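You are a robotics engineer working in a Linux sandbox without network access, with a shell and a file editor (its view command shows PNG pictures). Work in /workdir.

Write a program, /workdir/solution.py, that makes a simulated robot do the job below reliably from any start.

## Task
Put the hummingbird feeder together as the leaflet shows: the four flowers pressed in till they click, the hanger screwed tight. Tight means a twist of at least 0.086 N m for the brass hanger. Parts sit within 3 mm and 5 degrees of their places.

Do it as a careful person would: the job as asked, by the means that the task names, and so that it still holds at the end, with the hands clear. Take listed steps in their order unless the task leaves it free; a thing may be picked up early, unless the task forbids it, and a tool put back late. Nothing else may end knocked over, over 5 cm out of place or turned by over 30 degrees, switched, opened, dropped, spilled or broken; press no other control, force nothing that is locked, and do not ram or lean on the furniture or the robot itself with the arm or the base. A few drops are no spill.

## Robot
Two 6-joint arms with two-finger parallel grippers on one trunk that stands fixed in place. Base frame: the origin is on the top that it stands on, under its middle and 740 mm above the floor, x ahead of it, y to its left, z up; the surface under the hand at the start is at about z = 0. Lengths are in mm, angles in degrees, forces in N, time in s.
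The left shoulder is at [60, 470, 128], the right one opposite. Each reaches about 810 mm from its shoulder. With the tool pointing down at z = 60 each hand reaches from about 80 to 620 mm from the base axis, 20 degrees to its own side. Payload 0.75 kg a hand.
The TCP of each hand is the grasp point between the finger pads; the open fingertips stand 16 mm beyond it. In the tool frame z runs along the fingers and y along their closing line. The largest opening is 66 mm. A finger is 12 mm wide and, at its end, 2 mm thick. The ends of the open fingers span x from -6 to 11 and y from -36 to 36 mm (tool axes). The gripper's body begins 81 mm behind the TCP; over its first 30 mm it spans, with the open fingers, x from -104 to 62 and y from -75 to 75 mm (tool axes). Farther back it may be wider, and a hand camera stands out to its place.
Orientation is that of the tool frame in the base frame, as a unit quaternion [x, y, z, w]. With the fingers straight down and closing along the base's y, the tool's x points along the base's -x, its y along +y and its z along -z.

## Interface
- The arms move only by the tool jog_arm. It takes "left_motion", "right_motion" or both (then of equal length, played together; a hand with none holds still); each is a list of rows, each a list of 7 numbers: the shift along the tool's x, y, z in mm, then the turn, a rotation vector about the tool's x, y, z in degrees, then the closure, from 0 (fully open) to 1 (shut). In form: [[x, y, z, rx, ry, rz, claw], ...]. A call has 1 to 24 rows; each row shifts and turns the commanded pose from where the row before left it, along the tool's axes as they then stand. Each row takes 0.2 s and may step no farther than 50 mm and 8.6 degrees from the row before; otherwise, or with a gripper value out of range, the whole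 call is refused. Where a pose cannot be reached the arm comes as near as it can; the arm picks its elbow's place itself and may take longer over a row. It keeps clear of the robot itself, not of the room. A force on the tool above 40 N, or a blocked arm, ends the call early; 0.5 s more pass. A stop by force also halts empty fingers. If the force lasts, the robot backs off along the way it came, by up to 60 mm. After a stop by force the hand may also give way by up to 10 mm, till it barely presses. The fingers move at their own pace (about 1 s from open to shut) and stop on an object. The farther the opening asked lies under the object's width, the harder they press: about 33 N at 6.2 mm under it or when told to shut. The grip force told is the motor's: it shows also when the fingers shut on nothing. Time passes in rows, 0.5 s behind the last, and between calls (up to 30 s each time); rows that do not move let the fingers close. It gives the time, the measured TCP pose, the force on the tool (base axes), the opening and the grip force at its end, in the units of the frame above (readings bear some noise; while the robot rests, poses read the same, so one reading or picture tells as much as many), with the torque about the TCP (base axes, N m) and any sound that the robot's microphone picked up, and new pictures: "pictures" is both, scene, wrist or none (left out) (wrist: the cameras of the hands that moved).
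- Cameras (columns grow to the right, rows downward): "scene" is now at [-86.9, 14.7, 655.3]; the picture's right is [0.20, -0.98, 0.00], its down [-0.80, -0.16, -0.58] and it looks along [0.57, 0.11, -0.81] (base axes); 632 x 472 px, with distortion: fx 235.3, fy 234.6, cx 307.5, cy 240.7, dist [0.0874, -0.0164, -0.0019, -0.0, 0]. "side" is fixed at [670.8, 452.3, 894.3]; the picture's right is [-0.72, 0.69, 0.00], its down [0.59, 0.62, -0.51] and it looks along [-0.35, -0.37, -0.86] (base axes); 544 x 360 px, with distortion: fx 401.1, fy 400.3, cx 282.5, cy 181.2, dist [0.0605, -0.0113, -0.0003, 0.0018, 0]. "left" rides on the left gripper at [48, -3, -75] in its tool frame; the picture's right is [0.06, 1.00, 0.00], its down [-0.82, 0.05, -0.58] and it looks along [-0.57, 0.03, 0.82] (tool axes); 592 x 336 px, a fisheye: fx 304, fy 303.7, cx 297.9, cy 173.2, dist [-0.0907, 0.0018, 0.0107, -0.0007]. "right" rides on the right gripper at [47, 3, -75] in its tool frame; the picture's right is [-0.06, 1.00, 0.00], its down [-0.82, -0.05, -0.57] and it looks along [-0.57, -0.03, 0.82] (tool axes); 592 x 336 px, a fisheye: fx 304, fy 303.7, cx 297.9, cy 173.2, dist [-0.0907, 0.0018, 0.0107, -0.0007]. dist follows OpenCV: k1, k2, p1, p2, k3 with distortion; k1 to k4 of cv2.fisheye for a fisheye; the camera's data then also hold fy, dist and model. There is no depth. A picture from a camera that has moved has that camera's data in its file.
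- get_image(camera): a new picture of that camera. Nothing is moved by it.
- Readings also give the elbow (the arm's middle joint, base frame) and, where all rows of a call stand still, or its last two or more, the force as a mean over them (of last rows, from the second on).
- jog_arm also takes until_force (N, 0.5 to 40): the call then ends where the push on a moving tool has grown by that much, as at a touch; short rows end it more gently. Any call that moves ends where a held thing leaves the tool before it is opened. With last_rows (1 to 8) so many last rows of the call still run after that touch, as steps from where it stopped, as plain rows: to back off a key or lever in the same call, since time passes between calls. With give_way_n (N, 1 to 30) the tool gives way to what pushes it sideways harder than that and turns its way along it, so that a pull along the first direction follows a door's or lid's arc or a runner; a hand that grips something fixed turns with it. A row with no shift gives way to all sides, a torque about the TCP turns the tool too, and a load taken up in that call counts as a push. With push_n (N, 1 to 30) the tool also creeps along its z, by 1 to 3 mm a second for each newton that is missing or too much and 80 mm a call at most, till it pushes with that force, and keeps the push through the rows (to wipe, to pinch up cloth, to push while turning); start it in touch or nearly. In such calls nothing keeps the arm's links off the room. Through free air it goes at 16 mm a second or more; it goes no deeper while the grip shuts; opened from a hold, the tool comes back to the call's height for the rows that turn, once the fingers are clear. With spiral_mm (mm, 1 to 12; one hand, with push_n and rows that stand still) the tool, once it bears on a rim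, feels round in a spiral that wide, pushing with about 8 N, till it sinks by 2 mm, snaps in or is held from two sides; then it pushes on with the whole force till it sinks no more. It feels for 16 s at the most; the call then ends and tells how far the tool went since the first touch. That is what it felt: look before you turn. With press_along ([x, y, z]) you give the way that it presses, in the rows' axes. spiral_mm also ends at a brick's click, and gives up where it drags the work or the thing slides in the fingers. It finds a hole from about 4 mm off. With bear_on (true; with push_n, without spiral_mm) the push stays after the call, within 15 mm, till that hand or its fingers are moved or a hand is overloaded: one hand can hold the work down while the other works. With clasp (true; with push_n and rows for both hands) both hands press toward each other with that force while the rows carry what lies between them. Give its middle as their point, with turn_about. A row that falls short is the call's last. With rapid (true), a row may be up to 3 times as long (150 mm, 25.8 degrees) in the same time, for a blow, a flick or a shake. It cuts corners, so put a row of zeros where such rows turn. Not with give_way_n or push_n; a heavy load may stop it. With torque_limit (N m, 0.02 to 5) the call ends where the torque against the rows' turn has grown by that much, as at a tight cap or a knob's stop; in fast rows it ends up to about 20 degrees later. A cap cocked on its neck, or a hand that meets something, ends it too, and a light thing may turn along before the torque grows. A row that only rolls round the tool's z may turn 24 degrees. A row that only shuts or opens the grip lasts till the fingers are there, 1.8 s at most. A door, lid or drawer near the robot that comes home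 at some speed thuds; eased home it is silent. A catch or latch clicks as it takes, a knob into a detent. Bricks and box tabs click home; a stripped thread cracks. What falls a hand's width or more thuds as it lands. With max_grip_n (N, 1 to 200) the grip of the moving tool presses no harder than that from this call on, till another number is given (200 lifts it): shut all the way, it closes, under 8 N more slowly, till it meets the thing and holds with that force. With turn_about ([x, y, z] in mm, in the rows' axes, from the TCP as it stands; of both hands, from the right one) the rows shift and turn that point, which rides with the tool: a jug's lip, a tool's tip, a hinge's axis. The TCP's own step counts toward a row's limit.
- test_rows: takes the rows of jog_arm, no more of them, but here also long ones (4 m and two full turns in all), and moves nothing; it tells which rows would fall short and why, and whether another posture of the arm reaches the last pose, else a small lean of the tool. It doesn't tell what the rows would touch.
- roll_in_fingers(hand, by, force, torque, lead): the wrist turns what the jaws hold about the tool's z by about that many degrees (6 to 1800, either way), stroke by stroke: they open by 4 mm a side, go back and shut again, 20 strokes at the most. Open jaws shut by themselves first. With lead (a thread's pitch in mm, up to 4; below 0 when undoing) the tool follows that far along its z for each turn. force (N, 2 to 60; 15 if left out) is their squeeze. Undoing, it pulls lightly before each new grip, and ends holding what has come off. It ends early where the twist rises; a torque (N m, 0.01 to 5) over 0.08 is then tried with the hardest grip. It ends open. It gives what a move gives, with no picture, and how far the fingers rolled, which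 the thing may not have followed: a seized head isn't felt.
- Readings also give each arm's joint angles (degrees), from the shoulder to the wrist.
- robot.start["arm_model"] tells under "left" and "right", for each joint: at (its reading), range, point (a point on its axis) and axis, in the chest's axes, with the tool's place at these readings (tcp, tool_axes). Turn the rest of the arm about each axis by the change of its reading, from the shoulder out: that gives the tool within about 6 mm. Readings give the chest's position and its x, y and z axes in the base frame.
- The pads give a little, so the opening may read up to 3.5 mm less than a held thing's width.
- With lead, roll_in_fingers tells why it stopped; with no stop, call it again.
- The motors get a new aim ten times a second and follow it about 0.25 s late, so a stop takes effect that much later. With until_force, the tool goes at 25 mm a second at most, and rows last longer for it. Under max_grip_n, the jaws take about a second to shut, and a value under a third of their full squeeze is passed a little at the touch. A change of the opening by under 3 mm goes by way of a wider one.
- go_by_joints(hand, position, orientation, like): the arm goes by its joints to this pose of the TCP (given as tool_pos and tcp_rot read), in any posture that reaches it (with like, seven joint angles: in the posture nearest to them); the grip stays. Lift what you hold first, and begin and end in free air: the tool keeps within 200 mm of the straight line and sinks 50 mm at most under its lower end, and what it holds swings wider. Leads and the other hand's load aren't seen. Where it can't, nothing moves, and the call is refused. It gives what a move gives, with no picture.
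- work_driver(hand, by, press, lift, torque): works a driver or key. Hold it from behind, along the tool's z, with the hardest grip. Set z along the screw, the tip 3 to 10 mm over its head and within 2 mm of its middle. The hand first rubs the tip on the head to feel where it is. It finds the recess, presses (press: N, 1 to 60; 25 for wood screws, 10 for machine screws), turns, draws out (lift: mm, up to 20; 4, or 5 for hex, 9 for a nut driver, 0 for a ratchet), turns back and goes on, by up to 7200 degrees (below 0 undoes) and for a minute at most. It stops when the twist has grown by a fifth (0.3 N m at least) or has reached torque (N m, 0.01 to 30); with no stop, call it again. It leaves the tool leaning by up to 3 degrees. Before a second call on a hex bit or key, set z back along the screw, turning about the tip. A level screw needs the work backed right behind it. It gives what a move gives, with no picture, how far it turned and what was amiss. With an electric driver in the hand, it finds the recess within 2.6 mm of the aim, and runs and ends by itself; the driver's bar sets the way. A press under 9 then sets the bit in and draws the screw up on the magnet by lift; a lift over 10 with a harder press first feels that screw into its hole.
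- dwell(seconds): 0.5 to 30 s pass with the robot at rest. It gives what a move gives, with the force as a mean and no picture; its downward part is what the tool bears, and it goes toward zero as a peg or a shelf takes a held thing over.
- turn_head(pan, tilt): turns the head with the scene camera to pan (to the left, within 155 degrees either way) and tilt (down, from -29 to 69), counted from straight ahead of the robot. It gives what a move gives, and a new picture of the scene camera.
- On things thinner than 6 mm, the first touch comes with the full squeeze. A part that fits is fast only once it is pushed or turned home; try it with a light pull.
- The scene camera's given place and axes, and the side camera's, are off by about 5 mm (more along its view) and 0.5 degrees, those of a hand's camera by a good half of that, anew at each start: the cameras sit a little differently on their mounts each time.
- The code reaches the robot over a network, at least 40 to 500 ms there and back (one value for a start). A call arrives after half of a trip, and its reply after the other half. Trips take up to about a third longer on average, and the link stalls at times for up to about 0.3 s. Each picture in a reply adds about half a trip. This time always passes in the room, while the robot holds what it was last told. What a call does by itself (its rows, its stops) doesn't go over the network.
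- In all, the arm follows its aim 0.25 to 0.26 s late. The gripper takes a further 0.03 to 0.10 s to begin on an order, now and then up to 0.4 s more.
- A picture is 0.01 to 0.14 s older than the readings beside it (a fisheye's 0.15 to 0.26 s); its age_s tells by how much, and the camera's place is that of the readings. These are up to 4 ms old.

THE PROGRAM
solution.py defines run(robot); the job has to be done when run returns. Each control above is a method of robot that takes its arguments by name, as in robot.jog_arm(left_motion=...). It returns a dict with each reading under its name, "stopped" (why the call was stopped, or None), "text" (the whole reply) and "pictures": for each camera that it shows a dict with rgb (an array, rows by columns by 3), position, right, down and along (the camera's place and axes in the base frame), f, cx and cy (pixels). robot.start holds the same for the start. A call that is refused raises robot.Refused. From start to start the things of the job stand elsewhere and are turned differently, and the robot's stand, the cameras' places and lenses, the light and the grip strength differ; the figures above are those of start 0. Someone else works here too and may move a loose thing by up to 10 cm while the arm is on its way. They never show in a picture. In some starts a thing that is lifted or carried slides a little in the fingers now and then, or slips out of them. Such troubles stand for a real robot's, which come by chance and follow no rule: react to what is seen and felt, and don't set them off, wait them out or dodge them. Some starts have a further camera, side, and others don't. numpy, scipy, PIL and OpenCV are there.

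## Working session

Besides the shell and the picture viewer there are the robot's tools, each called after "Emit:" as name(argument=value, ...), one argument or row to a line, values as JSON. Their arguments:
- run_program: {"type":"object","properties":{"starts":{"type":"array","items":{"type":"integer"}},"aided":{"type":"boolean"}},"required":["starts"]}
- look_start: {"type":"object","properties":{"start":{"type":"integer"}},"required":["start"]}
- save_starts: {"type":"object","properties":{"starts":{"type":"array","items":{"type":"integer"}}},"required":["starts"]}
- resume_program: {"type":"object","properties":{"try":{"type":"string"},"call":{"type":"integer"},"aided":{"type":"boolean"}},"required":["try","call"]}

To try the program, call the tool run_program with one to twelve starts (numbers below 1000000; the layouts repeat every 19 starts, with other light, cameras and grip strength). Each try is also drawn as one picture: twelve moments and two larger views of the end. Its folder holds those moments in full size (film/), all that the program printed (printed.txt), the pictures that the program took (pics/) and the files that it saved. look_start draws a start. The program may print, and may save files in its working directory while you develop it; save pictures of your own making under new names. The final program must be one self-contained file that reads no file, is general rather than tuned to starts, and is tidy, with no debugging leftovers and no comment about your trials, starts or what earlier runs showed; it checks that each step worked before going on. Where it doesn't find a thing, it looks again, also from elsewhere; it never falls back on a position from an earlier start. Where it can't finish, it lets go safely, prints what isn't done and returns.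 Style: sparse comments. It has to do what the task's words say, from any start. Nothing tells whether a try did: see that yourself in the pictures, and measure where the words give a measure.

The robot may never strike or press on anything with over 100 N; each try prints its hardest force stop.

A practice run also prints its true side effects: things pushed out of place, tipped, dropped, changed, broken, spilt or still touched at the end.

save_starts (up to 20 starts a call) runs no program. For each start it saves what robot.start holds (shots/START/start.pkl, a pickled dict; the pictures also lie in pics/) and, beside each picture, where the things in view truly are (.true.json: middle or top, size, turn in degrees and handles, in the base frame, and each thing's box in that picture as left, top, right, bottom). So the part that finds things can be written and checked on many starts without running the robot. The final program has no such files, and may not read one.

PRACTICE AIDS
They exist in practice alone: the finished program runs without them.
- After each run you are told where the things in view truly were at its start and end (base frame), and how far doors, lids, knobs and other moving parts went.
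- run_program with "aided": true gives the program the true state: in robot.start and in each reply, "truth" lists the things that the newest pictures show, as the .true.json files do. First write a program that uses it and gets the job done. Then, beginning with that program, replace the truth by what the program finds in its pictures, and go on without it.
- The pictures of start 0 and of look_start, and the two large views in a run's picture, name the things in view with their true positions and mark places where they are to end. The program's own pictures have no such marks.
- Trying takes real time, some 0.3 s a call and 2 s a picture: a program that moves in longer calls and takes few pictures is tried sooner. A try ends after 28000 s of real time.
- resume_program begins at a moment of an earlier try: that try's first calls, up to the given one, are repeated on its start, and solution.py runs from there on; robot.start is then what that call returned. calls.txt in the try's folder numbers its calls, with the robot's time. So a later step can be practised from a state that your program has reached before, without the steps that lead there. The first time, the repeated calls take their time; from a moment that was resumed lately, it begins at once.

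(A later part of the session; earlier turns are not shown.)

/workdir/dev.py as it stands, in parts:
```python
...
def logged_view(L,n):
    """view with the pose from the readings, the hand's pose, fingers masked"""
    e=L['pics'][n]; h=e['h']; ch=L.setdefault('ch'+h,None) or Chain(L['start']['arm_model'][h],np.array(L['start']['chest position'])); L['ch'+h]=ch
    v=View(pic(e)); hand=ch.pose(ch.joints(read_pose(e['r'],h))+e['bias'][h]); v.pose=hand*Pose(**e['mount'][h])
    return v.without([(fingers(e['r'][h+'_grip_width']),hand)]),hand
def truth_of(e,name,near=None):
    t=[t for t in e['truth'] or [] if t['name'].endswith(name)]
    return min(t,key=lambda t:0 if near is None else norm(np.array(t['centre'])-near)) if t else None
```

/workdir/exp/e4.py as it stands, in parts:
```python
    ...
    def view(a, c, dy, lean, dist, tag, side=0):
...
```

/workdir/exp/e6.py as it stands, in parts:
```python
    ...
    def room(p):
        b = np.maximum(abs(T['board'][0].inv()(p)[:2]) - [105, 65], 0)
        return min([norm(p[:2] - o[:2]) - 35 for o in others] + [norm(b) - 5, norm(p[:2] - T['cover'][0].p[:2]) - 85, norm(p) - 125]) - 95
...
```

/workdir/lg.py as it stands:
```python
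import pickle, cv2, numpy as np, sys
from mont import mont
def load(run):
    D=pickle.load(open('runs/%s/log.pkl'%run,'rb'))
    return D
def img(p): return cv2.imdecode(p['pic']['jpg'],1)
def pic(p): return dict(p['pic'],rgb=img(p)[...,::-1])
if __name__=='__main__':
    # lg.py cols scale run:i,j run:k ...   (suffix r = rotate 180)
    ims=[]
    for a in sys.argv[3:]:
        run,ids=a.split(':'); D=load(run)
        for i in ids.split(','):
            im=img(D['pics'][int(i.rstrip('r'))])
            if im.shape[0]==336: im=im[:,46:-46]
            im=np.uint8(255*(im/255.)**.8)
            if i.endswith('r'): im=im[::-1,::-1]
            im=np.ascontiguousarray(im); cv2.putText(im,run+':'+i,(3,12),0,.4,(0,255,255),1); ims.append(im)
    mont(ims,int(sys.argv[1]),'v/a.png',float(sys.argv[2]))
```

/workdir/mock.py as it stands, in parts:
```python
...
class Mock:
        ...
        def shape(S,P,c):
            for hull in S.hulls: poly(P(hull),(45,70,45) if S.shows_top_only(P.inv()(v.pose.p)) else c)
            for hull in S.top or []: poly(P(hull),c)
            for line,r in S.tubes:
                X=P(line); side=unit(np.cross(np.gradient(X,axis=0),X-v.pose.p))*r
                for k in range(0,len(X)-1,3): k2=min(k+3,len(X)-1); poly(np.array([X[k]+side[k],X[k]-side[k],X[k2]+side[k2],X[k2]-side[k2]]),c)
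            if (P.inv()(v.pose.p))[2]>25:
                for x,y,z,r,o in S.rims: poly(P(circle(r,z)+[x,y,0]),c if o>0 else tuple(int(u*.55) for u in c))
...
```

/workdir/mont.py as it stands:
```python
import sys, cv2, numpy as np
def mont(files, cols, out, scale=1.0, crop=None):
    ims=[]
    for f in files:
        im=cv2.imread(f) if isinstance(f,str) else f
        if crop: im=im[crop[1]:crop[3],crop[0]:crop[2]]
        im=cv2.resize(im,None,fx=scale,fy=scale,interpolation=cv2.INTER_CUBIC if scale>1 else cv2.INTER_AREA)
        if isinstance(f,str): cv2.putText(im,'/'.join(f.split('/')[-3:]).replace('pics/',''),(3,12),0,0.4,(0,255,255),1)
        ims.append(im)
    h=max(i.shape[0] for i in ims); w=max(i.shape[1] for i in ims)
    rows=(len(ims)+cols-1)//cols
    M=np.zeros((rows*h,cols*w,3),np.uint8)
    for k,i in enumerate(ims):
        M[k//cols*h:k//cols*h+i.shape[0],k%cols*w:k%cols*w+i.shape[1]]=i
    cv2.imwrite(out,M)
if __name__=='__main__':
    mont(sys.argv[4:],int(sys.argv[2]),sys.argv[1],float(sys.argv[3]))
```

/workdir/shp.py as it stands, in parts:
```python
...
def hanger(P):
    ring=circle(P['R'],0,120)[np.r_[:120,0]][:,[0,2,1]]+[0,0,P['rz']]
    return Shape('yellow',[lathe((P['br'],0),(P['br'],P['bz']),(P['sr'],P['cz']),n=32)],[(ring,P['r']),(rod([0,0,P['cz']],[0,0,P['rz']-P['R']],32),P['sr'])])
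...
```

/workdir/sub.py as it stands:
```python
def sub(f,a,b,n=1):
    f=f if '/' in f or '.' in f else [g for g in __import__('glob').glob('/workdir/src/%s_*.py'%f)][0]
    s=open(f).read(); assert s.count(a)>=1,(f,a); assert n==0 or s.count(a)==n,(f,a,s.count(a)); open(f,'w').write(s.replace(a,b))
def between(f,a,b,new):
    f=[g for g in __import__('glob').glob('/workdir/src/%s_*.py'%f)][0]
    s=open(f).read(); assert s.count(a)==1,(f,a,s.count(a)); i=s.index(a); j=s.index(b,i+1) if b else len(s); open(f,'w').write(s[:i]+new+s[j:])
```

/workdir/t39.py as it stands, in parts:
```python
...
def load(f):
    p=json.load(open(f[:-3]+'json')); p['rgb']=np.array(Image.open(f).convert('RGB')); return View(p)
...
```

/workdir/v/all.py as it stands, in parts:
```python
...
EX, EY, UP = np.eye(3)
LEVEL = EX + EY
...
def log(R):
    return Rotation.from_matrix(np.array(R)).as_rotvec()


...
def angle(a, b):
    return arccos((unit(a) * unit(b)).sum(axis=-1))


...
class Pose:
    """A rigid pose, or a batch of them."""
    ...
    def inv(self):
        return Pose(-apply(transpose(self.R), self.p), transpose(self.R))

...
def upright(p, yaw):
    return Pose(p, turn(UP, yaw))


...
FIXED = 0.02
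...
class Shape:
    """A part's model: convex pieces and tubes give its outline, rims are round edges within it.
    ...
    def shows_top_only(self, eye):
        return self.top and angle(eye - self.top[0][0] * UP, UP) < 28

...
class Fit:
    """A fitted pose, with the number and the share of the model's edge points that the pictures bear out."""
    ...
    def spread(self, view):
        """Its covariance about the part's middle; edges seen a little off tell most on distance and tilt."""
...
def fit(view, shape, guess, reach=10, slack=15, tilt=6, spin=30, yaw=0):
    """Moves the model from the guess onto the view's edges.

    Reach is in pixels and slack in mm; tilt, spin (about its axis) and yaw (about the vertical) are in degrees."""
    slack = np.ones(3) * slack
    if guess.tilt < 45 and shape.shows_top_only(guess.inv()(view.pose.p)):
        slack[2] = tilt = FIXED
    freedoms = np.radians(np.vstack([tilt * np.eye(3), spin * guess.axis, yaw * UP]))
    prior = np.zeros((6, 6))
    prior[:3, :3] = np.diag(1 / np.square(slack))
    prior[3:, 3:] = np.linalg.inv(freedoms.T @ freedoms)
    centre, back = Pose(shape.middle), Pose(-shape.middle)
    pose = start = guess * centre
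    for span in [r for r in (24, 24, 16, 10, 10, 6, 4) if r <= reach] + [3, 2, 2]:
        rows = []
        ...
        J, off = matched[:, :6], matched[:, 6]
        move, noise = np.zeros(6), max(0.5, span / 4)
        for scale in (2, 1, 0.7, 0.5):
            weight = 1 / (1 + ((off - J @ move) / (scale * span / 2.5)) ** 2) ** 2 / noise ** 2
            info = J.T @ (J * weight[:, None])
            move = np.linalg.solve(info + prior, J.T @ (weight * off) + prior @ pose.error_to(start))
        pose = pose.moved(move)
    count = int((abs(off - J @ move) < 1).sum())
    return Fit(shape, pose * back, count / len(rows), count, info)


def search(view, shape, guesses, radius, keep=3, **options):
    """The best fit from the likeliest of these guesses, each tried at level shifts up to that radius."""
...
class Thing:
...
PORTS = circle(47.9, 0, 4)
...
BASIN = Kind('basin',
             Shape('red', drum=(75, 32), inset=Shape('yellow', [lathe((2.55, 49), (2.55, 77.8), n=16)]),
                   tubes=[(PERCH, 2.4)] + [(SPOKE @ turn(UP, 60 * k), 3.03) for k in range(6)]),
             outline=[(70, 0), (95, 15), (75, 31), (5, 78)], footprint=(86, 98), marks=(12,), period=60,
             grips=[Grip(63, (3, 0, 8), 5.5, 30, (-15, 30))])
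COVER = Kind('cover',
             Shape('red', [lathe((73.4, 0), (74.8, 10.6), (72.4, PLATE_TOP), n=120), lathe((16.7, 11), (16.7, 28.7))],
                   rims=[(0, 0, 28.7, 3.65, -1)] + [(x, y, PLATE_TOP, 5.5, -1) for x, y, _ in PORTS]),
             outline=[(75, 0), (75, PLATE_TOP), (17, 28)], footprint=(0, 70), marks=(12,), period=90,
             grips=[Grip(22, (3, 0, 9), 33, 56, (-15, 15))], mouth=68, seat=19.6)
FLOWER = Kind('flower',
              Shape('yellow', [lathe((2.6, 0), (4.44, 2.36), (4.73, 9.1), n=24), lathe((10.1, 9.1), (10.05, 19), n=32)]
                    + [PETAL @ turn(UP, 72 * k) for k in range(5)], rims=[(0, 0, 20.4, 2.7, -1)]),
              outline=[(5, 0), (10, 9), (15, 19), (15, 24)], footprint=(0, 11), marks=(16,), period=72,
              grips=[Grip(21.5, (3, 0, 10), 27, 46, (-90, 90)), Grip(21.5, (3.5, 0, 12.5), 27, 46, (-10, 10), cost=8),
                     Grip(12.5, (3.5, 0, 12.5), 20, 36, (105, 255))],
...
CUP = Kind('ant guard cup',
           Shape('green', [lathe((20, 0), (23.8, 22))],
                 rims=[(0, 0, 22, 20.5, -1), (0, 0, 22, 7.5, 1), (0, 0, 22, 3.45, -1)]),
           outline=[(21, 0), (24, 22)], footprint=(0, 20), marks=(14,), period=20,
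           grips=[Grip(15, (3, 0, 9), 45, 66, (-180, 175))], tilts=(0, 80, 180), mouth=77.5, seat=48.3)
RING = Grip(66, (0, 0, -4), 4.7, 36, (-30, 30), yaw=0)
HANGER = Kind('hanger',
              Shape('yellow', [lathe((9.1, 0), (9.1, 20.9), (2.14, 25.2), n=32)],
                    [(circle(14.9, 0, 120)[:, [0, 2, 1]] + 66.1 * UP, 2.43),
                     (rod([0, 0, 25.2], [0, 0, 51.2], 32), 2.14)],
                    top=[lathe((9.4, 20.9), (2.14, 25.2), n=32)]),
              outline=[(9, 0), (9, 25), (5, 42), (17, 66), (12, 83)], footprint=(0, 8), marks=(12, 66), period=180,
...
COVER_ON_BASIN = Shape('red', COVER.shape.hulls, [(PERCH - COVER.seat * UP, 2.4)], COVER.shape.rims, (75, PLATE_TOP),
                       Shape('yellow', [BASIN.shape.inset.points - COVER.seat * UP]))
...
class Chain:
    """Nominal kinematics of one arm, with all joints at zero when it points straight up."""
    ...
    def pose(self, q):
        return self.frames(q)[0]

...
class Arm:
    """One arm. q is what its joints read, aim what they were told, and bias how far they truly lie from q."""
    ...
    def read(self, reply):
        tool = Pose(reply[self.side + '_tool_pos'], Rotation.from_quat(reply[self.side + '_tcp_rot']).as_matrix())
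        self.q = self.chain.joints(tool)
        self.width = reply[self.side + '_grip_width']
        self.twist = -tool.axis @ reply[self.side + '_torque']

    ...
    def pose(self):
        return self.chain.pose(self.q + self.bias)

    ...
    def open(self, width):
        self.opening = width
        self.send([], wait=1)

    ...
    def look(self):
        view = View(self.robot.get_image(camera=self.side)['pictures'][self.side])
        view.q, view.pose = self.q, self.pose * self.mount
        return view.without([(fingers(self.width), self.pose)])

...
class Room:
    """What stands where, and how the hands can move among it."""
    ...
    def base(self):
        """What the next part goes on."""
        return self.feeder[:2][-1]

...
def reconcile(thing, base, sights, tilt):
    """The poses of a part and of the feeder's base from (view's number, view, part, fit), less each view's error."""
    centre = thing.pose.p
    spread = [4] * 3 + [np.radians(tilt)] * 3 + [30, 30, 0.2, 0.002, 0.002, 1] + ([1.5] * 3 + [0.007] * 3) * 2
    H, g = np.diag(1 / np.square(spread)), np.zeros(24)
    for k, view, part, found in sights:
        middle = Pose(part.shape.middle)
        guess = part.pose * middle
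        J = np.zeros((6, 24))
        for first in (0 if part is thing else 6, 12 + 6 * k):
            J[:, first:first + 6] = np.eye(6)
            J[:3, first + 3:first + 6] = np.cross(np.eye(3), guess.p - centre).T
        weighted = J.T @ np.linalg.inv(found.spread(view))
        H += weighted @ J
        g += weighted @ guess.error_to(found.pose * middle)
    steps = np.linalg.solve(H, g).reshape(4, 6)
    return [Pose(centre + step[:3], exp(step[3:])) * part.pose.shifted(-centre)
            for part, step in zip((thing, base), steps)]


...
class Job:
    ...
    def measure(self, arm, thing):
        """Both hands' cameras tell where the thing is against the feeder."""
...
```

```bash
cd /workdir && cat > t46.py <<'EOF'
# dev: own-camera fits of the hanger held by its ring: models compared
from dev import *
import re
S=HANGER.shape
FULL=Shape('yellow',S.hulls,S.tubes)
def cases(d):
    L=pickle.load(open(d+'/log.pkl','rb')); first=None; ring=False
    for l in open(d+'/notes.txt'):
        if 'reach_for' in l: ring='hanger' in l and 'grip66' in l; first=None
        m=re.search(r'check_hold -> p(\d+) hanger .* in hand <(\S+) (\S+) (\S+) y',l)
        if m and ring:
            n=int(m[1]); v,hand=logged_view(L,n); e=L['pics'][n]
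            name,P,V,share,count=[f for f in e['fits'] if f[0]=='hanger'][0]
            if first is None: first=hand.inv()*Pose(**P)
            yield n,v,hand,first,e,share,count,np.array(m.groups()[1:],float)
if __name__=='__main__':
  for d in sorted(sum([glob.glob('runs/%s*'%a) for a in sys.argv[1:]],[])):
    print(d)
    for n,v,hand,first,e,share,count,ih in list(cases(d))[:6]:
        out=[]
        for sh in (S,FULL):
            f=fit(v,sh,hand*first,tilt=10 if sh is S else FIXED,spin=FIXED,slack=(15,15,15 if sh is S else FIXED)); q=hand.inv()*f.pose
            out.append('%.2f/%3d x%5.1f y%5.1f'%(f.share,f.count,*(q.p-first.p)[:2]))
        print('  p%d logged %.2f/%d'%(n,share,count),ih,'| top',out[0],'| full',out[1],'ang %.0f'%angle((hand*first).inv()(v.pose.p)-20.9*UP,UP))
EOF
python t46.py 019 017 2>&1 | cut -c1-150
```

```text
runs/017_start191
  p129 logged 0.60/26 [ 0.2 -0.7 60.6] | top 0.54/ 26 x -0.0 y  0.0 | full 0.34/ 19 x -0.2 y -0.3 ang 24
  p130 logged 0.57/24 [-0.2  0.4 60.7] | top 0.60/ 28 x -0.4 y  1.1 | full 0.62/ 35 x -0.4 y  1.2 ang 24
  p132 logged 0.65/31 [ 0.9  0.4 60.4] | top 0.55/ 26 x -0.9 y  1.0 | full 0.51/ 29 x -2.0 y  1.1 ang 24
  p134 logged 0.65/28 [ 0.3  0.3 60.6] | top 0.72/ 31 x  0.0 y  0.9 | full 0.47/ 27 x -7.2 y  0.9 ang 24
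  p136 logged 0.65/28 [ 0.4  0.2 60.5] | top 0.70/ 31 x -0.1 y  0.9 | full 0.65/ 35 x -1.6 y  0.9 ang 24
  p138 logged 0.78/36 [ 0.1  0.  60.3] | top 0.75/ 33 x -0.1 y  0.7 | full 0.54/ 30 x -7.5 y  0.7 ang 24
runs/017_start192
  p131 logged 0.77/33 [ 0.1 -0.1 61. ] | top 0.74/ 32 x -0.1 y  0.0 | full 0.29/ 15 x -0.4 y  0.1 ang 23
  p132 logged 0.97/37 [ 0.2 -0.1 61. ] | top 0.86/ 37 x -0.0 y  0.0 | full 0.43/ 22 x  0.7 y  0.0 ang 23
  p134 logged 0.55/23 [ 0.1 -0.1 62.4] | top 0.67/ 30 x  0.5 y  0.0 | full 0.47/ 24 x  0.1 y  0.0 ang 23
  p136 logged 0.49/20 [ 1.1 -0.  62.6] | top 0.64/ 29 x  0.4 y  0.0 | full 0.39/ 20 x  0.1 y  0.0 ang 23
  p138 logged 0.59/24 [-0.  -0.1 62.5] | top 0.76/ 34 x  0.4 y  0.1 | full 0.37/ 19 x -0.0 y  0.1 ang 23
  p140 logged 0.70/28 [-0.1 -0.1 62.8] | top 0.78/ 35 x  0.4 y  0.0 | full 0.43/ 22 x  1.9 y  0.2 ang 23
runs/017_start193
  p141 logged 0.48/30 [-0.9  0.  60.5] | top 0.57/ 30 x  0.0 y  0.0 | full 0.45/ 25 x -6.1 y  0.3 ang 21
  p142 logged 0.50/23 [-1.4  0.2 60.5] | top 0.53/ 24 x -1.1 y  0.3 | full 0.47/ 26 x  0.2 y  0.3 ang 21
  p144 logged 0.52/24 [-1.2  0.2 59.6] | top 0.50/ 23 x -0.7 y  0.3 | full 0.44/ 24 x  0.1 y  0.3 ang 21
  p146 logged 0.57/27 [ 0.1  0.2 59.4] | top 0.52/ 24 x  0.5 y  0.3 | full 0.33/ 17 x -0.2 y  0.3 ang 21
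  p148 logged 0.53/24 [-0.9  0.2 60. ] | top 0.52/ 24 x  0.2 y  0.3 | full 0.58/ 32 x  0.2 y  0.3 ang 21
  p150 logged 0.50/24 [ 0.1  0.2 59.6] | top 0.52/ 24 x  0.5 y  0.3 | full 0.42/ 23 x  0.0 y  0.3 ang 21
runs/017_start194
  p112 logged 0.66/29 [-0.2  0.2 61.8] | top 0.70/ 31 x -0.5 y  0.0 | full 0.54/ 28 x -6.7 y -0.0 ang 21
  p113 logged 0.63/27 [-0.3  0.2 61.8] | top 0.65/ 28 x -0.3 y  0.0 | full 0.63/ 32 x  0.1 y  0.0 ang 21
  p115 logged 0.74/31 [-0.3  0.2 62.2] | top 0.74/ 32 x -0.0 y -0.0 | full 0.50/ 25 x -0.9 y  0.1 ang 21
  p117 logged 0.76/32 [-0.8  0.2 62.6] | top 0.70/ 30 x -0.3 y  0.1 | full 0.50/ 25 x -6.4 y  0.0 ang 21
runs/017_start196
  p126 logged 0.64/29 [-0.7 -0.  61.4] | top 0.67/ 30 x -0.0 y -0.0 | full 0.50/ 26 x  0.7 y -0.1 ang 23
  p127 logged 0.76/34 [ 2.4  0.2 61.5] | top 0.78/ 39 x  3.4 y  0.2 | full 0.71/ 40 x  3.9 y  0.2 ang 23
  p129 logged 0.54/25 [ 0.9  0.2 65.9] | top 0.80/ 40 x  3.3 y  0.2 | full 0.38/ 24 x -3.0 y  0.2 ang 23
  p131 logged 0.65/31 [-0.9  0.1 66.4] | top 0.73/ 37 x  1.5 y  0.2 | full 0.39/ 22 x -5.3 y  0.1 ang 23
runs/017_start198
  p115 logged 0.95/41 [ 1.3 -0.1 61.9] | top 0.88/ 37 x -0.2 y  0.0 | full 0.51/ 26 x -6.6 y -0.1 ang 23
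  p116 logged 0.68/27 [ 1.4 -0.1 61.9] | top 0.70/ 31 x  0.3 y  0.0 | full 0.46/ 24 x  0.5 y  0.0 ang 23
  p118 logged 0.73/32 [ 2.  -0.1 61.2] | top 0.69/ 31 x  0.4 y  0.0 | full 0.54/ 28 x  0.9 y  0.1 ang 23
  p120 logged 0.79/34 [ 2.  -0.1 61. ] | top 0.64/ 28 x  0.4 y  0.0 | full 0.48/ 25 x -6.0 y -0.1 ang 23
  p122 logged 0.70/31 [ 1.9 -0.1 61.2] | top 0.64/ 28 x  0.4 y  0.0 | full 0.38/ 20 x -0.3 y  0.0 ang 23
  p124 logged 0.68/30 [ 1.7 -0.1 60.9] | top 0.68/ 30 x  0.1 y  0.0 | full 0.52/ 27 x -6.6 y -0.0 ang 23
runs/017_start200
  p144 logged 0.89/40 [ 1.   0.1 62.5] | top 0.80/ 36 x  0.2 y  0.0 | full 0.79/ 42 x  0.2 y  0.0 ang 24
  p145 logged 0.70/28 [ 0.7  0.1 62.5] | top 0.71/ 32 x  0.1 y -0.0 | full 0.52/ 27 x  0.6 y  0.1 ang 24
  p147 logged 0.44/18 [ 1.1  0.1 64.9] | top 0.57/ 25 x  0.4 y  0.1 | full 0.34/ 18 x -2.9 y  0.0 ang 24
  p149 logged 0.47/19 [ 1.  -0.3 65.4] | top 0.60/ 26 x  0.4 y  0.1 | full 0.48/ 25 x -0.7 y  0.1 ang 24
  p151 logged 0.63/27 [ 0.2  0.  64.8] | top 0.80/ 36 x -0.0 y -0.1 | full 0.39/ 21 x -0.9 y -0.1 ang 24
runs/017_start201
  p134 logged 0.87/40 [ 1.   0.1 60.9] | top 0.83/ 39 x -0.0 y -0.0 | full 0.61/ 33 x -0.4 y  0.0 ang 24
  p135 logged 0.88/36 [ 0.4  0.1 60.9] | top 0.67/ 31 x -0.7 y  0.0 | full 0.64/ 34 x -0.2 y  0.1 ang 24
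  p137 logged 0.65/28 [ 0.1  0.1 63.6] | top 0.77/ 34 x  0.0 y  0.0 | full 0.48/ 26 x -0.7 y  0.0 ang 24
  p139 logged 0.62/25 [ 0.1  0.1 63.4] | top 0.78/ 36 x  0.1 y  0.0 | full 0.50/ 27 x -0.5 y  0.1 ang 24
  p141 logged 0.60/27 [-0.1  0.  63.5] | top 0.85/ 39 x -0.2 y  0.0 | full 0.53/ 28 x -0.6 y  0.0 ang 24
runs/017_start203
  p119 logged 0.75/33 [ 0.3 -0.  62. ] | top 0.80/ 35 x  0.0 y -0.0 | full 0.53/ 27 x  0.3 y -0.0 ang 22
  p120 logged 0.56/24 [ 0.5  0.  62. ] | top 0.61/ 27 x  0.1 y  0.0 | full 0.33/ 17 x  0.5 y  0.0 ang 22
  p122 logged 0.52/23 [ 0.9  0.  61.9] | top 0.52/ 23 x  0.5 y  0.0 | full 0.37/ 19 x  1.8 y  0.1 ang 22
  p124 logged 0.51/23 [ 0.9  0.  61.9] | top 0.52/ 23 x  0.6 y  0.0 | full 0.35/ 18 x  1.5 y  0.1 ang 22
  p126 logged 0.40/19 [ 1.7  0.4 61.2] | top 0.48/ 23 x  0.1 y -0.4 | full 0.27/ 14 x -0.2 y -0.2 ang 22
runs/017_start204
  p117 logged 0.60/30 [-0.5  0.4 62.6] | top 0.65/ 31 x  0.1 y -0.1 | full 0.44/ 23 x  0.6 y -0.5 ang 24
  p118 logged 0.87/40 [ 1.3  0.1 62.6] | top 0.84/ 38 x  1.7 y -0.2 | full 0.62/ 34 x  2.9 y -0.3 ang 24
  p120 logged 0.86/38 [ 0.4  0.1 65.6] | top 0.72/ 33 x  1.7 y -0.2 | full 0.75/ 40 x  2.8 y -0.3 ang 24
  p122 logged 0.77/34 [ 0.6  0.1 65.9] | top 0.87/ 40 x  2.2 y -0.3 | full 0.51/ 27 x  1.7 y -0.2 ang 24
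runs/017_start206
  p147 logged 0.80/32 [ 0.8 -0.3 61.5] | top 0.79/ 31 x  0.2 y -0.0 | full 0.48/ 23 x  0.2 y -0.5 ang 21
  p148 logged 0.76/28 [ 1.1 -0.  61.5] | top 0.73/ 27 x  0.2 y  0.3 | full 0.48/ 21 x  0.8 y  0.4 ang 21
  p150 logged 0.76/29 [ 1.9  0.1 59.1] | top 0.65/ 24 x  0.3 y  0.3 | full 0.52/ 24 x -5.7 y  0.1 ang 21
  p152 logged 0.71/27 [ 1.3  0.  59.7] | top 0.65/ 24 x -0.0 y  0.2 | full 0.31/ 14 x  0.2 y  0.3 ang 21
runs/017_start207
  p125 logged 0.62/29 [ 2.2 -0.3 60.7] | top 0.62/ 29 x  0.1 y  0.0 | full 0.39/ 21 x -0.4 y  0.7 ang 23
  p126 logged 0.40/17 [ 2.2 -0.3 60.7] | top 0.40/ 19 x  0.4 y  0.5 | full 0.36/ 20 x  1.0 y  0.5 ang 23
  p128 logged 0.40/20 [ 1.3 -0.8 60.4] | top 0.44/ 21 x  1.0 y  0.6 | full 0.51/ 29 x -0.5 y  0.6 ang 23
  p130 logged 0.61/28 [ 2.8  0.1 61. ] | top 0.64/ 30 x  0.8 y  0.5 | full 0.36/ 20 x -6.1 y  0.4 ang 23
runs/019_start3014
  p116 logged 0.53/25 [-0.7  0.5 60.6] | top 0.55/ 24 x -0.0 y -0.2 | full 0.56/ 31 x -6.4 y -0.1 ang 22
  p117 logged 0.67/28 [-0.5  0.3 60.6] | top 0.60/ 27 x -0.2 y -0.1 | full 0.69/ 35 x  0.3 y -0.2 ang 22
  p119 logged 0.62/28 [-0.8  0.3 61.8] | top 0.57/ 27 x  0.3 y -0.3 | full 0.49/ 26 x -5.9 y -0.2 ang 22
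  p121 logged 0.57/25 [-0.7  0.3 61.7] | top 0.68/ 32 x  0.3 y -0.3 | full 0.54/ 28 x -2.4 y -0.2 ang 22
  p123 logged 0.67/31 [-1.2  0.1 61.4] | top 0.75/ 36 x -0.2 y -0.3 | full 0.43/ 23 x -0.2 y -0.3 ang 22
runs/019_start3015
  p140 logged 0.83/34 [-0.3 -0.1 61.8] | top 0.82/ 33 x  0.1 y  0.0 | full 0.47/ 22 x  0.2 y  0.0 ang 21
  p141 logged 0.62/23 [ 0.7  0.1 61.8] | top 0.57/ 23 x  1.3 y  0.2 | full 0.49/ 22 x  1.9 y  0.3 ang 21
  p143 logged 0.70/26 [ 0.5  0.2 63.4] | top 0.73/ 30 x  1.4 y  0.3 | full 0.49/ 23 x -4.8 y  0.1 ang 21
  p145 logged 0.59/22 [ 0.1  0.1 64.9] | top 0.70/ 28 x  1.4 y  0.3 | full 0.41/ 19 x  1.5 y  0.3 ang 21
  p147 logged 0.59/22 [ 0.7  0.2 63.1] | top 0.68/ 28 x  1.4 y  0.3 | full 0.40/ 19 x -4.7 y  0.2 ang 21
  p149 logged 0.33/12 [ 4.4  0.2 64.4] | top 0.68/ 27 x  1.3 y  0.3 | full 0.38/ 18 x  1.2 y  0.3 ang 21
runs/019_start3016
  p115 logged 0.72/29 [-3.9  0.  57.5] | top 0.64/ 27 x  0.1 y  0.2 | full 0.53/ 27 x  0.4 y  0.2 ang 24
  p116 logged 0.68/27 [-4.   0.  57.5] | top 0.75/ 30 x  0.0 y  0.1 | full 0.67/ 33 x  0.7 y  0.1 ang 24
  p118 logged 0.68/27 [-4.5  0.1 57.6] | top 0.75/ 30 x -0.0 y  0.0 | full 0.67/ 33 x  0.5 y  0.0 ang 24
  p120 logged 0.69/29 [-4.4 -0.1 57.2] | top 0.73/ 30 x -0.5 y -0.1 | full 0.44/ 22 x -0.9 y -0.1 ang 24
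runs/019_start3017
  p142 logged 0.71/32 [ 0.8 -0.3 61.3] | top 0.67/ 30 x  0.0 y  0.0 | full 0.48/ 26 x  0.2 y -0.2 ang 23
  p143 logged 0.62/23 [ 0.5  0.2 61.3] | top 0.57/ 24 x  0.4 y  0.5 | full 0.40/ 20 x  1.1 y  0.5 ang 23
  p145 logged 0.38/16 [-0.6  0.1 61.5] | top 0.53/ 23 x  0.7 y  0.5 | full 0.42/ 21 x -0.0 y  0.4 ang 23
  p147 logged 0.67/28 [ 1.   0.2 61.4] | top 0.69/ 29 x  0.3 y  0.5 | full 0.37/ 18 x -0.3 y  0.5 ang 23
runs/019_start3018
  p125 logged 0.55/26 [-0.  -0.4 62.5] | top 0.58/ 26 x -0.3 y  0.7 | full 0.39/ 20 x  0.3 y  0.7 ang 22
  p126 logged 0.71/30 [-0.2  0.3 62.5] | top 0.64/ 28 x  0.0 y  0.7 | full 0.62/ 31 x  0.9 y  0.8 ang 22
  p128 logged 0.64/29 [-0.1  0.3 62.9] | top 0.81/ 35 x  0.1 y  0.7 | full 0.47/ 24 x  1.5 y  0.7 ang 22
  p130 logged 0.69/31 [ 0.1  0.1 62.9] | top 0.75/ 33 x  0.3 y  0.5 | full 0.41/ 21 x  0.2 y  0.5 ang 22
  p132 logged 0.76/35 [ 0.2 -0.1 62.9] | top 0.73/ 33 x  0.4 y  0.3 | full 0.48/ 25 x  0.8 y  0.3 ang 22
  p134 logged 0.64/29 [ 0.1 -0.1 62.9] | top 0.64/ 29 x  0.4 y  0.4 | full 0.56/ 29 x -0.1 y  0.4 ang 22
runs/019_start3019
  p143 logged 0.50/20 [ 1.2  0.3 62.2] | top 0.47/ 19 x  0.2 y -0.0 | full 0.51/ 26 x -6.4 y  0.0 ang 22
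  p144 logged 0.51/19 [ 1.1  0.3 62.2] | top 0.41/ 17 x -0.1 y -0.1 | full 0.45/ 21 x  0.4 y -0.0 ang 22
  p146 logged 0.66/27 [ 1.2  0.2 62.8] | top 0.64/ 27 x  0.2 y -0.1 | full 0.42/ 22 x -6.0 y -0.0 ang 22
  p148 logged 0.65/26 [ 1.1  0.2 63. ] | top 0.69/ 29 x  0.3 y -0.1 | full 0.45/ 23 x -5.8 y -0.1 ang 22
  p150 logged 0.49/20 [ 1.9 -1.7 62.7] | top 0.53/ 23 x  0.7 y -0.1 | full 0.68/ 34 x -0.2 y -0.1 ang 22
  p152 logged 0.61/25 [ 1.2  0.2 62.8] | top 0.67/ 28 x  0.4 y -0.1 | full 0.41/ 21 x -5.9 y -0.0 ang 22
runs/019_start3020
  p123 logged 0.47/22 [-0.5 -0.  61.3] | top 0.47/ 22 x -0.1 y  0.0 | full 0.40/ 22 x -0.2 y -0.0 ang 22
  p124 logged 0.60/29 [-0.  -0.1 61.3] | top 0.59/ 29 x -0.4 y -0.1 | full 0.55/ 31 x -0.2 y -0.1 ang 22
  p126 logged 0.74/34 [-0.1 -0.2 62.3] | top 0.74/ 34 x  0.2 y -0.0 | full 0.56/ 31 x -0.2 y -0.0 ang 22
  p128 logged 0.74/34 [-0.3 -0.1 62.5] | top 0.74/ 34 x  0.1 y  0.1 | full 0.52/ 29 x -6.1 y  0.0 ang 22
runs/019_start3021
  p121 logged 0.51/24 [-0.8 -0.3 60.7] | top 0.53/ 25 x  0.2 y  0.0 | full 0.38/ 20 x -0.2 y -0.0 ang 22
  p122 logged 0.55/23 [-0.9 -0.3 60.7] | top 0.58/ 26 x  0.1 y  0.1 | full 0.43/ 23 x  1.5 y  0.1 ang 22
  p124 logged 0.67/30 [-1.3 -0.2 62.1] | top 0.69/ 31 x  0.0 y  0.1 | full 0.47/ 27 x -6.2 y  0.1 ang 22
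  p126 logged 0.76/35 [-1.2 -0.2 62.1] | top 0.73/ 33 x  0.1 y  0.1 | full 0.51/ 29 x -6.3 y  0.1 ang 22
  p128 logged 0.67/31 [-1.9 -0.4 61.9] | top 0.68/ 32 x -0.7 y  0.0 | full 0.40/ 22 x -7.2 y  0.4 ang 22
runs/019_start3022
  p128 logged 0.94/30 [ 2.6  0.2 66.2] | top 0.64/ 28 x -0.0 y  0.0 | full 0.25/ 13 x -0.9 y  0.1 ang 23
  p129 logged 0.86/32 [ 2.8 -0.2 66.2] | top 0.66/ 29 x  0.3 y -0.4 | full 0.61/ 33 x  0.5 y -0.5 ang 23
  p131 logged 0.67/29 [ 2.8 -0.3 66.5] | top 0.65/ 30 x  0.2 y -0.5 | full 0.53/ 28 x -0.5 y -0.6 ang 23
  p133 logged 0.76/32 [ 2.5 -0.3 67. ] | top 0.76/ 34 x  0.1 y -0.5 | full 0.38/ 20 x -1.1 y -0.5 ang 23
  p135 logged 0.80/33 [ 2.5 -0.3 67.2] | top 0.78/ 35 x  0.1 y -0.5 | full 0.44/ 23 x -0.7 y -0.5 ang 23
  p137 logged 0.63/26 [ 2.3 -0.1 66.5] | top 0.60/ 26 x -0.2 y -0.3 | full 0.47/ 26 x -7.3 y -0.6 ang 23
runs/019_start3023
  p130 logged 0.74/31 [-1.9  0.1 61. ] | top 0.63/ 27 x  0.0 y  0.0 | full 0.46/ 22 x -0.3 y  0.1 ang 24
  p131 logged 0.72/29 [-2.5  0.2 61. ] | top 0.71/ 30 x  0.3 y  0.0 | full 0.56/ 28 x -0.0 y  0.1 ang 24
  p133 logged 0.51/21 [-2.2  0.2 62.5] | top 0.70/ 30 x  0.0 y  0.1 | full 0.50/ 25 x  0.7 y  0.1 ang 24
  p135 logged 0.76/32 [-1.8  0.2 61.3] | top 0.74/ 31 x  0.2 y  0.1 | full 0.56/ 28 x -1.1 y -0.0 ang 24
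  p137 logged 0.62/26 [-2.4  0.1 62.5] | top 0.70/ 30 x -0.0 y  0.1 | full 0.54/ 27 x -1.0 y  0.1 ang 24
  p139 logged 0.61/25 [-2.   0.2 61.7] | top 0.74/ 32 x  0.1 y  0.1 | full 0.45/ 21 x  3.1 y  0.2 ang 24
runs/019_start3024
  p122 logged 0.86/36 [ 0.7 -0.1 61.7] | top 0.74/ 32 x  0.0 y -0.0 | full 0.41/ 21 x  0.9 y  0.1 ang 23
  p123 logged 0.53/21 [ 0.9 -0.  61.7] | top 0.52/ 22 x  0.3 y  0.1 | full 0.47/ 23 x  0.1 y  0.1 ang 23
  p125 logged 0.49/21 [ 3.5 -0.7 61.1] | top 0.42/ 18 x -0.4 y  0.1 | full 0.48/ 24 x  0.0 y  0.1 ang 23
  p127 logged 0.24/8 [ 7.9 -0.7 61.4] | top 0.60/ 25 x  0.2 y  0.1 | full 0.36/ 15 x  4.3 y  0.2 ang 23
  p129 logged 0.21/7 [ 7.9 -0.6 61.4] | top 0.62/ 25 x  0.3 y  0.2 | full 0.31/ 14 x  3.4 y  0.3 ang 23
  p131 logged 0.00/0 [ 7.7 -0.5 61.8] | top 0.56/ 23 x  0.4 y  0.2 | full 0.31/ 13 x  3.9 y  0.3 ang 23
runs/019_start3025
  p124 logged 0.59/26 [-0.1  0.2 61.2] | top 0.60/ 26 x -0.1 y -0.0 | full 0.61/ 31 x -6.0 y  0.0 ang 21
  p125 logged 0.67/29 [-0.9  0.2 61.2] | top 0.65/ 28 x -0.6 y -0.0 | full 0.67/ 34 x  0.4 y -0.0 ang 21
  p127 logged 0.67/29 [-0.1  0.2 61.2] | top 0.63/ 27 x -0.4 y -0.0 | full 0.54/ 27 x -0.4 y -0.0 ang 21
  p129 logged 0.64/28 [-0.9  0.2 61.2] | top 0.61/ 27 x -1.0 y  0.0 | full 0.48/ 24 x -2.6 y  0.1 ang 21
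```

```bash
cd /workdir && cat > t47.py <<'EOF'
from t46 import *
d='runs/019_start3024'; L=pickle.load(open(d+'/log.pkl','rb'))
for a,b in ((123,124),(125,126)):
  for n in (a,b):
    v,hand=logged_view(L,n); e=L['pics'][n]
    name,P,V,share,count=[f for f in e['fits'] if f[0]=='hanger'][0]
    f=fit(v,S,Pose(**P),reach=3,tilt=FIXED,spin=FIXED)
    C=f.spread(v); w,U=np.linalg.eigh(C[:3,:3]); print(n,f.pose.p,f.share,f.count,'cam',v.pose.p,'sd',np.sqrt(w),'\n',U.T)
    W=np.linalg.inv(C)[:3,:3]; w,U=np.linalg.eigh(W); print('   given rotation',w**-.5,'\n',U.T)
EOF
python t47.py; sed -n '/^\[301 449s/p' runs/019_start3024/notes.txt | cut -c1-300
```

```text
123 [218.69 -28.01  90.13] 0.5238095238095238 22 cam [202.19 -71.89 229.12] sd [ 0.3   2.11 10.7 ] 
 [[-0.83  0.55  0.12]
 [ 0.53  0.68  0.5 ]
 [-0.19 -0.48  0.86]]
   given rotation [9.61 1.35 0.28] 
 [[-0.16 -0.43  0.89]
 [ 0.55  0.71  0.44]
 [-0.82  0.55  0.12]]
124 [217.36 -39.75  89.74] 0.9560439560439561 87 cam [277.91 235.29 152.61] sd [ 0.2  0.6 21.6] 
 [[-0.98  0.22 -0.03]
 [-0.04 -0.08  1.  ]
 [-0.21 -0.97 -0.08]]
   given rotation [21.6   0.56  0.2 ] 
 [[ 0.21  0.97  0.08]
 [-0.04 -0.08  1.  ]
 [-0.98  0.22 -0.02]]
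125 [219.73 -30.67  84.07] 0.5 22 cam [204.08 -71.52 221.64] sd [0.37 1.69 9.19] 
 [[ 0.73 -0.66 -0.17]
 [ 0.66  0.64  0.4 ]
 [-0.16 -0.4   0.9 ]]
   given rotation [9.05 1.2  0.35] 
 [[-0.15 -0.39  0.91]
 [ 0.64  0.66  0.39]
 [-0.76  0.64  0.15]]
126 [220.63 -33.85  84.28] 0.9054054054054054 67 cam [277.69 235.3  152.11] sd [ 0.2   0.51 21.72] 
 [[-0.98  0.21 -0.03]
 [-0.05 -0.09  0.99]
 [-0.21 -0.97 -0.1 ]]
   given rotation [21.72  0.5   0.2 ] 
 [[ 0.21  0.97  0.1 ]
 [-0.05 -0.09  0.99]
 [-0.98  0.21 -0.03]]
[301 449s p124]      check_hold -> p123 hanger fit<218.7 -28.0 90.1 y75 t1.0> 0.53/21 in hand <0.9 -0.0 61.7 y180 t179.9> w 4.60
[301 449s p124]      locate -> p123 cover fit<220.5 -27.5 20.4 y58 t1.3> 0.98/322
[301 449s p124]      locate -> p124 cover fit<221.6 -29.0 20.0 y60 t0.1> 0.95/252
[301 449s p124]      locate -> p124 hanger fit<218.5 -34.3 91.0 y78 t1.0> 0.96/88
[301 449s p124]     measure -> hanger<218.7 -30.7 90.8 y75 t1.0> cover<220.8 -27.6 19.6 y60 t0.0> rel <-3.8 0.3 71.2 y15 t1.0> (true [220. -28. 133.] -105.00 1 (91.00 175.00) err [-1.  -2.1 -1.7]) (true [221. -27.  34.] -30.00 0 (20.00 48.00) err [-0.2 -0.6 -0. ])
```

```bash
cd /workdir && cat > t48.py <<'EOF'
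# dev: replays the measures of the held hanger; relative error against the truth
from dev import *
import re,types
def replay(d,verbose=False):
    L=pickle.load(open(d+'/log.pkl','rb')); lines=open(d+'/notes.txt').read().split('\n'); out=[]
    job=Job.__new__(Job); job.arms=[]
    for side in ('left','right'):
        a=Arm.__new__(Arm); a.side=side; a.chain=Chain(L['start']['arm_model'][side],np.array(L['start']['chest position'])); a.held=a.grip=None; a.opening=0; job.arms.append(a)
    job.room=room=Room(job.arms); job.finder=types.SimpleNamespace(forget=lambda t:None)
    ih=None; inside=False
    for l in lines:
        if 'reach_for' in l: ih=None
        if ' enter ' in l: inside=True; room.feeder=[]
        if ' screw ' in l or 'SETBACK' in l or 'let_go' in l: inside=False
        m=re.search(r'check_hold -> p(\d+) hanger',l)
        if m and not inside:
            n=int(m[1]); v,hand=logged_view(L,n); ih=hand.inv()*Pose(**[f for f in L['pics'][n]['fits'] if f[0]=='hanger'][0][1])
        m=re.search(r'p(\d+)\] +measure -> hanger.*cover<(\S+) (\S+) \S+ y(\S+) ',l)
        if m and inside and ih is not None:
            n=int(m[1]); e=L['pics'][n-1]; arm=job.arms[e['h']=='right']
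            for k in (n-1,n):
                x=L['pics'][k]; a=job.arms[x['h']=='right']; a.read(x['r']); a.bias=x['bias'][a.side]; a.look=lambda k=k: logged_view(L,k)[0]
            if not room.feeder:
                x,y,yaw=map(float,m.groups()[1:]); b=Thing(BASIN,upright([x,y,0],yaw)); c=Thing(COVER,upright([x,y,19.6],yaw)); c.shape=COVER_ON_BASIN; room.feeder=[b,c]; v=arm.look()
                for p in c.pose(PORTS):
                    f=max((fit(v,FLOWER.shape,upright([p[0],p[1],23],s),slack=4,tilt=1.5,spin=10) for s in range(0,72,12)),key=Fit.merit)
                    room.feeder.append(Thing(FLOWER,upright([p[0],p[1],23],f.pose.yaw)))
                room.feeder.append(Thing(CUP,upright([x,y,48.3],0)))
                arm.in_hand=ih; h=arm.held=Thing(HANGER,arm.pose*ih); arm.grip=RING; room.loose=[h]
            try: job.measure(arm,h)
            except Setback as s: print(d,s); continue
            th,tc=truth_of(L['pics'][n],'hanger'),truth_of(L['pics'][n],'cover')
            if th and tc:
                err=h.pose(h.shape.middle)-room.base.pose.p-(np.array(th['centre'])-tc['centre']); err=arm.pose.R.T@(err*LEVEL)
                out.append([*err[:2],*arm.in_hand.p[[0,2]]])
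    return np.array(out)
if __name__=='__main__':
    al=[]
    for d in sorted(sum([glob.glob('runs/%s*'%a) for a in sys.argv[1:]],[])):
        o=replay(d)
        if len(o): al.append(o[:8]); print(d[5:],len(o),'x',' '.join('%4.1f'%v for v in o[:9,0]),'| y mean %.1f'%o[:,1].mean(),'| in hand x %.1f..%.1f'%(o[0,2],o[-1,2]))
    al=np.vstack(al); print('mean',al[:,:2].mean(0),'rms',np.sqrt((al[:,:2]**2).mean(0)),'p95',np.percentile(abs(al[:,:2]),95,axis=0))
EOF
export OMP_NUM_THREADS=1; time python t48.py 015 017 019 | tee v/t48_old.txt
```

```text
015_start100 3 x -0.4  0.2  0.1 | y mean 0.3 | in hand x -0.6..-0.8
015_start102 4 x  0.5  0.6  1.2 -0.4 | y mean 0.3 | in hand x 2.2..0.9
015_start104 5 x -0.5 -1.0 -0.5 -0.7  0.9 | y mean -0.5 | in hand x -0.2..0.1
015_start105 3 x  0.5  0.5 -0.6 | y mean 0.5 | in hand x 0.8..0.8
015_start107 3 x -0.1  1.2  0.7 | y mean 0.4 | in hand x -0.6..-0.4
015_start108 7 x -1.0 -0.7 -0.6  0.3  0.1 -0.7  0.7 | y mean -0.5 | in hand x 1.5..2.2
015_start110 3 x -0.3 -0.2  0.1 | y mean 0.5 | in hand x -0.0..-0.8
015_start111 3 x -1.4 -1.7 -2.2 | y mean 0.2 | in hand x -1.7..-1.4
015_start113 3 x  0.2  0.7 -0.0 | y mean 0.7 | in hand x -2.3..-2.8
015_start114 10 x -0.3  0.4  0.7  0.8  1.2  1.0  1.6 -0.0  0.8 | y mean -0.0 | in hand x -4.3..-5.0
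015_start135 5 x  0.6 -0.6 -1.1  0.5 -0.1 | y mean -0.3 | in hand x -1.0..-0.5
015_start137 40 x -1.5  0.0 -1.1 -1.0 -0.7  0.8  0.6 -0.8 -1.1 | y mean -0.2 | in hand x 1.6..2.4
017_start191 5 x -1.9 -1.6 -1.0 -0.5 -1.3 | y mean 0.6 | in hand x -0.9..-0.1
017_start192 7 x  0.8  0.9  1.1  0.2  1.7  1.1  0.6 | y mean 0.2 | in hand x 0.1..-0.7
017_start193 6 x -1.5 -1.6 -0.5  0.3 -0.2  0.0 | y mean 1.0 | in hand x -2.2..-1.1
017_start194 3 x -0.3  0.0 -1.2 | y mean 1.0 | in hand x -0.9..-0.9
017_start196 3 x  0.8  0.5  0.5 | y mean 0.9 | in hand x 0.3..-1.0
017_start198 5 x -1.0  0.4  0.1  0.2 -0.1 | y mean 0.4 | in hand x 1.7..2.2
017_start200 4 x  0.2  0.2  0.1  0.6 | y mean -0.1 | in hand x 1.6..1.4
017_start201 4 x -0.2 -0.2 -0.0 -0.4 | y mean 0.1 | in hand x -0.2..0.4
017_start203 4 x -0.2  0.5  0.2  0.8 | y mean -0.2 | in hand x 1.4..1.9
017_start204 3 x  0.2  0.2  0.7 | y mean -0.7 | in hand x 0.5..0.7
017_start206 3 x -0.2 -0.8 -0.4 | y mean -0.1 | in hand x -0.4..-0.7
017_start207 3 x -1.6 -1.6  0.1 | y mean 0.8 | in hand x 1.0..2.2
019_start3014 4 x -1.2 -1.6 -1.3 -1.8 | y mean -0.1 | in hand x -1.3..-1.6
019_start3015 14 x  1.4  1.9  0.4  2.0  2.3  2.4  1.2  3.2  3.8 | y mean 0.5 | in hand x 3.7..2.2
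019_start3016 3 x  0.2  0.1  0.6 | y mean 0.2 | in hand x -2.9..-3.4
019_start3017 3 x  0.1  0.1  0.5 | y mean 0.1 | in hand x -0.2..0.3
019_start3018 6 x -1.0 -0.3  0.4 -0.6  0.0 -0.2 | y mean 0.3 | in hand x -2.3..-2.3
019_start3019 8 x  0.1  1.0  1.6  1.1  0.8  1.7  0.5  1.0 | y mean -1.3 | in hand x 0.5..1.4
019_start3020 3 x -1.8 -1.0 -0.9 | y mean 0.3 | in hand x -1.8..-0.8
019_start3021 4 x  1.0  0.6  1.3  1.4 | y mean -0.1 | in hand x 0.0..-0.7
019_start3022 5 x -1.5 -0.0 -1.3 -0.7 -0.9 | y mean 0.6 | in hand x 2.2..2.5
019_start3023 6 x -0.9 -0.6 -0.2 -0.2  0.5 -1.3 | y mean 0.0 | in hand x -2.8..-3.4
019_start3024 37 x  1.8  1.3  1.6  0.7  1.8  0.9  1.0  1.2  1.5 | y mean 0.1 | in hand x 3.6..1.2
019_start3025 3 x -0.3 -0.2 -0.3 | y mean 1.8 | in hand x -1.4..-1.7
mean [0.06 0.16] rms [0.97 0.72] p95 [1.79 1.53]
real	1m11.731s
user	1m10.204s
sys	0m1.121s
```

```bash
cd /workdir && cp -r src old/src_019b && python - <<'EOF'
from sub import *
sub('b',"""    if guess.tilt < 45 and shape.shows_top_only(guess.inv()(view.pose.p)):
        slack[2] = tilt = FIXED""","""    top_only = bool(guess.tilt < 45 and shape.shows_top_only(guess.inv()(view.pose.p)))
    if top_only:
        slack[2] = tilt = FIXED""")
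sub('b',"count / len(rows), count, info)","count / len(rows), count, info + top_only * prior)")
EOF
export OMP_NUM_THREADS=1; (python t48.py 015 017 019 > v/t48_a.txt &) ; sleep 8; python - <<'EOF'
from sub import *
sub('g',"""    spread = [4] * 3 + [np.radians(tilt)] * 3 + [30, 30, 0.2, 0.002, 0.002, 1] + ([1.5] * 3 + [0.007] * 3) * 2
""","""    spread = ([4] * 3 + [np.radians(tilt)] * 3 + [30, 30, 0.2, 0.002, 0.002, 1]
              + [0.01, 0.01, 1.5, 0.007, 0.007, 0.001] + [2.1, 2.1, 1.5, 0.007, 0.007, 0.01])
""")
EOF
python t48.py 015 017 019 > v/t48_b.txt; sleep 3; cat v/t48_b.txt; tail -1 v/t48_a.txt;  grep -E "3024|3015" v/t48_a.txt
```

```text
015_start100 3 x -0.4  0.1  0.4 | y mean 0.4 | in hand x -0.9..-0.8
015_start102 4 x  0.4  0.5  1.1  0.0 | y mean 0.3 | in hand x 2.3..1.5
015_start104 5 x  0.4 -0.4  0.1 -0.1  1.1 | y mean -0.5 | in hand x 0.5..0.1
015_start105 3 x  0.6  0.9 -0.4 | y mean 0.6 | in hand x 0.8..0.6
015_start107 3 x  0.1  1.1  0.7 | y mean 0.4 | in hand x -0.8..-1.0
015_start108 7 x -1.2 -1.1 -0.9 -0.6 -0.2 -0.8 -0.0 | y mean -0.5 | in hand x 1.3..1.6
015_start110 3 x  0.0  0.6  0.0 | y mean 0.8 | in hand x 0.0..-0.9
015_start111 3 x -0.7 -0.3 -1.3 | y mean 0.6 | in hand x 0.5..0.9
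015_start113 3 x  0.1  0.3 -0.1 | y mean 0.7 | in hand x -2.2..-2.6
015_start114 10 x -0.3  0.4  0.8  0.8  1.3  1.0  1.5 -0.1  1.0 | y mean -0.0 | in hand x -4.0..-3.8
015_start135 5 x  0.5  0.3 -0.6  1.3 -0.1 | y mean -0.1 | in hand x -0.6..-0.1
015_start137 40 x -1.0  0.6  0.1  0.1  0.6  0.7  0.2  0.7  0.4 | y mean -0.5 | in hand x 1.8..2.4
017_start191 5 x -1.9 -1.8 -0.8 -0.7 -1.3 | y mean 0.6 | in hand x -0.2..0.4
017_start192 7 x  0.8  0.8  0.8  0.1  1.2  1.1  0.4 | y mean 0.1 | in hand x 0.1..-0.3
017_start193 6 x -1.5 -1.7 -0.4  0.2 -0.3 -0.1 | y mean 1.1 | in hand x -1.4..-0.7
017_start194 3 x -0.3 -0.1 -1.4 | y mean 1.1 | in hand x -0.8..-1.1
017_start196 3 x  1.0  1.3  0.8 | y mean 0.8 | in hand x 1.0..-0.0
017_start198 5 x -0.8  0.4  0.1  0.3 -0.1 | y mean 0.4 | in hand x 1.9..1.8
017_start200 4 x  0.2  1.1  1.7  1.0 | y mean 0.1 | in hand x 1.1..1.3
017_start201 4 x -0.2  0.4  0.2 -0.4 | y mean 0.2 | in hand x 0.3..0.9
017_start203 4 x  0.4  1.4  1.4  0.3 | y mean 0.1 | in hand x 1.1..0.7
017_start204 3 x  0.2  0.2  0.7 | y mean -0.7 | in hand x -0.4..-0.3
017_start206 3 x -0.1 -0.8 -0.6 | y mean 0.1 | in hand x 1.2..0.3
017_start207 3 x -0.2 -1.2  0.8 | y mean 0.2 | in hand x 2.8..3.1
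019_start3014 4 x -1.2 -0.5 -0.3 -0.9 | y mean 0.2 | in hand x -1.3..-1.2
019_start3015 14 x  0.6  1.1  0.5  0.6  0.9  0.8  0.2  2.0  1.9 | y mean -0.1 | in hand x 1.2..0.9
019_start3016 3 x  0.3  0.0  0.7 | y mean 0.2 | in hand x -3.7..-4.3
019_start3017 3 x  0.4  0.9  0.4 | y mean 0.3 | in hand x 0.9..0.9
019_start3018 6 x -1.0 -0.1  0.4 -0.7  0.3 -0.1 | y mean 0.4 | in hand x -0.8..-0.7
019_start3019 8 x  0.6  0.7  1.6  1.1  0.7  1.7  0.6  0.6 | y mean -1.5 | in hand x 1.6..1.3
019_start3020 3 x -1.4 -0.4 -0.9 | y mean 0.5 | in hand x -1.0..-0.6
019_start3021 4 x  0.7  0.6  1.1  1.3 | y mean -0.1 | in hand x -0.8..-1.1
019_start3022 5 x -0.8 -0.1 -1.3 -0.7 -1.1 | y mean 0.7 | in hand x 3.0..2.4
019_start3023 6 x -1.0  0.2 -0.3  0.4  0.6 -1.4 | y mean 0.2 | in hand x -2.0..-2.5
019_start3024 37 x  1.0  0.4  1.2  0.3  0.7  0.7  0.5  0.5  1.0 | y mean -0.0 | in hand x 2.1..1.6
019_start3025 3 x -0.1 -0.1 -0.1 | y mean 1.8 | in hand x -0.6..-1.0
mean [0.15 0.17] rms [0.8  0.71] p95 [1.48 1.49]
mean [0.16 0.18] rms [0.79 0.7 ] p95 [1.52 1.51]
019_start3015 14 x  0.5  1.2  0.6  0.6  0.8  0.8  0.3  1.8  2.2 | y mean -0.1 | in hand x 2.9..2.1
019_start3024 37 x  1.0  0.4  1.2  0.4  1.1  0.6  0.5  0.5  1.0 | y mean -0.0 | in hand x 2.9..1.3
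```

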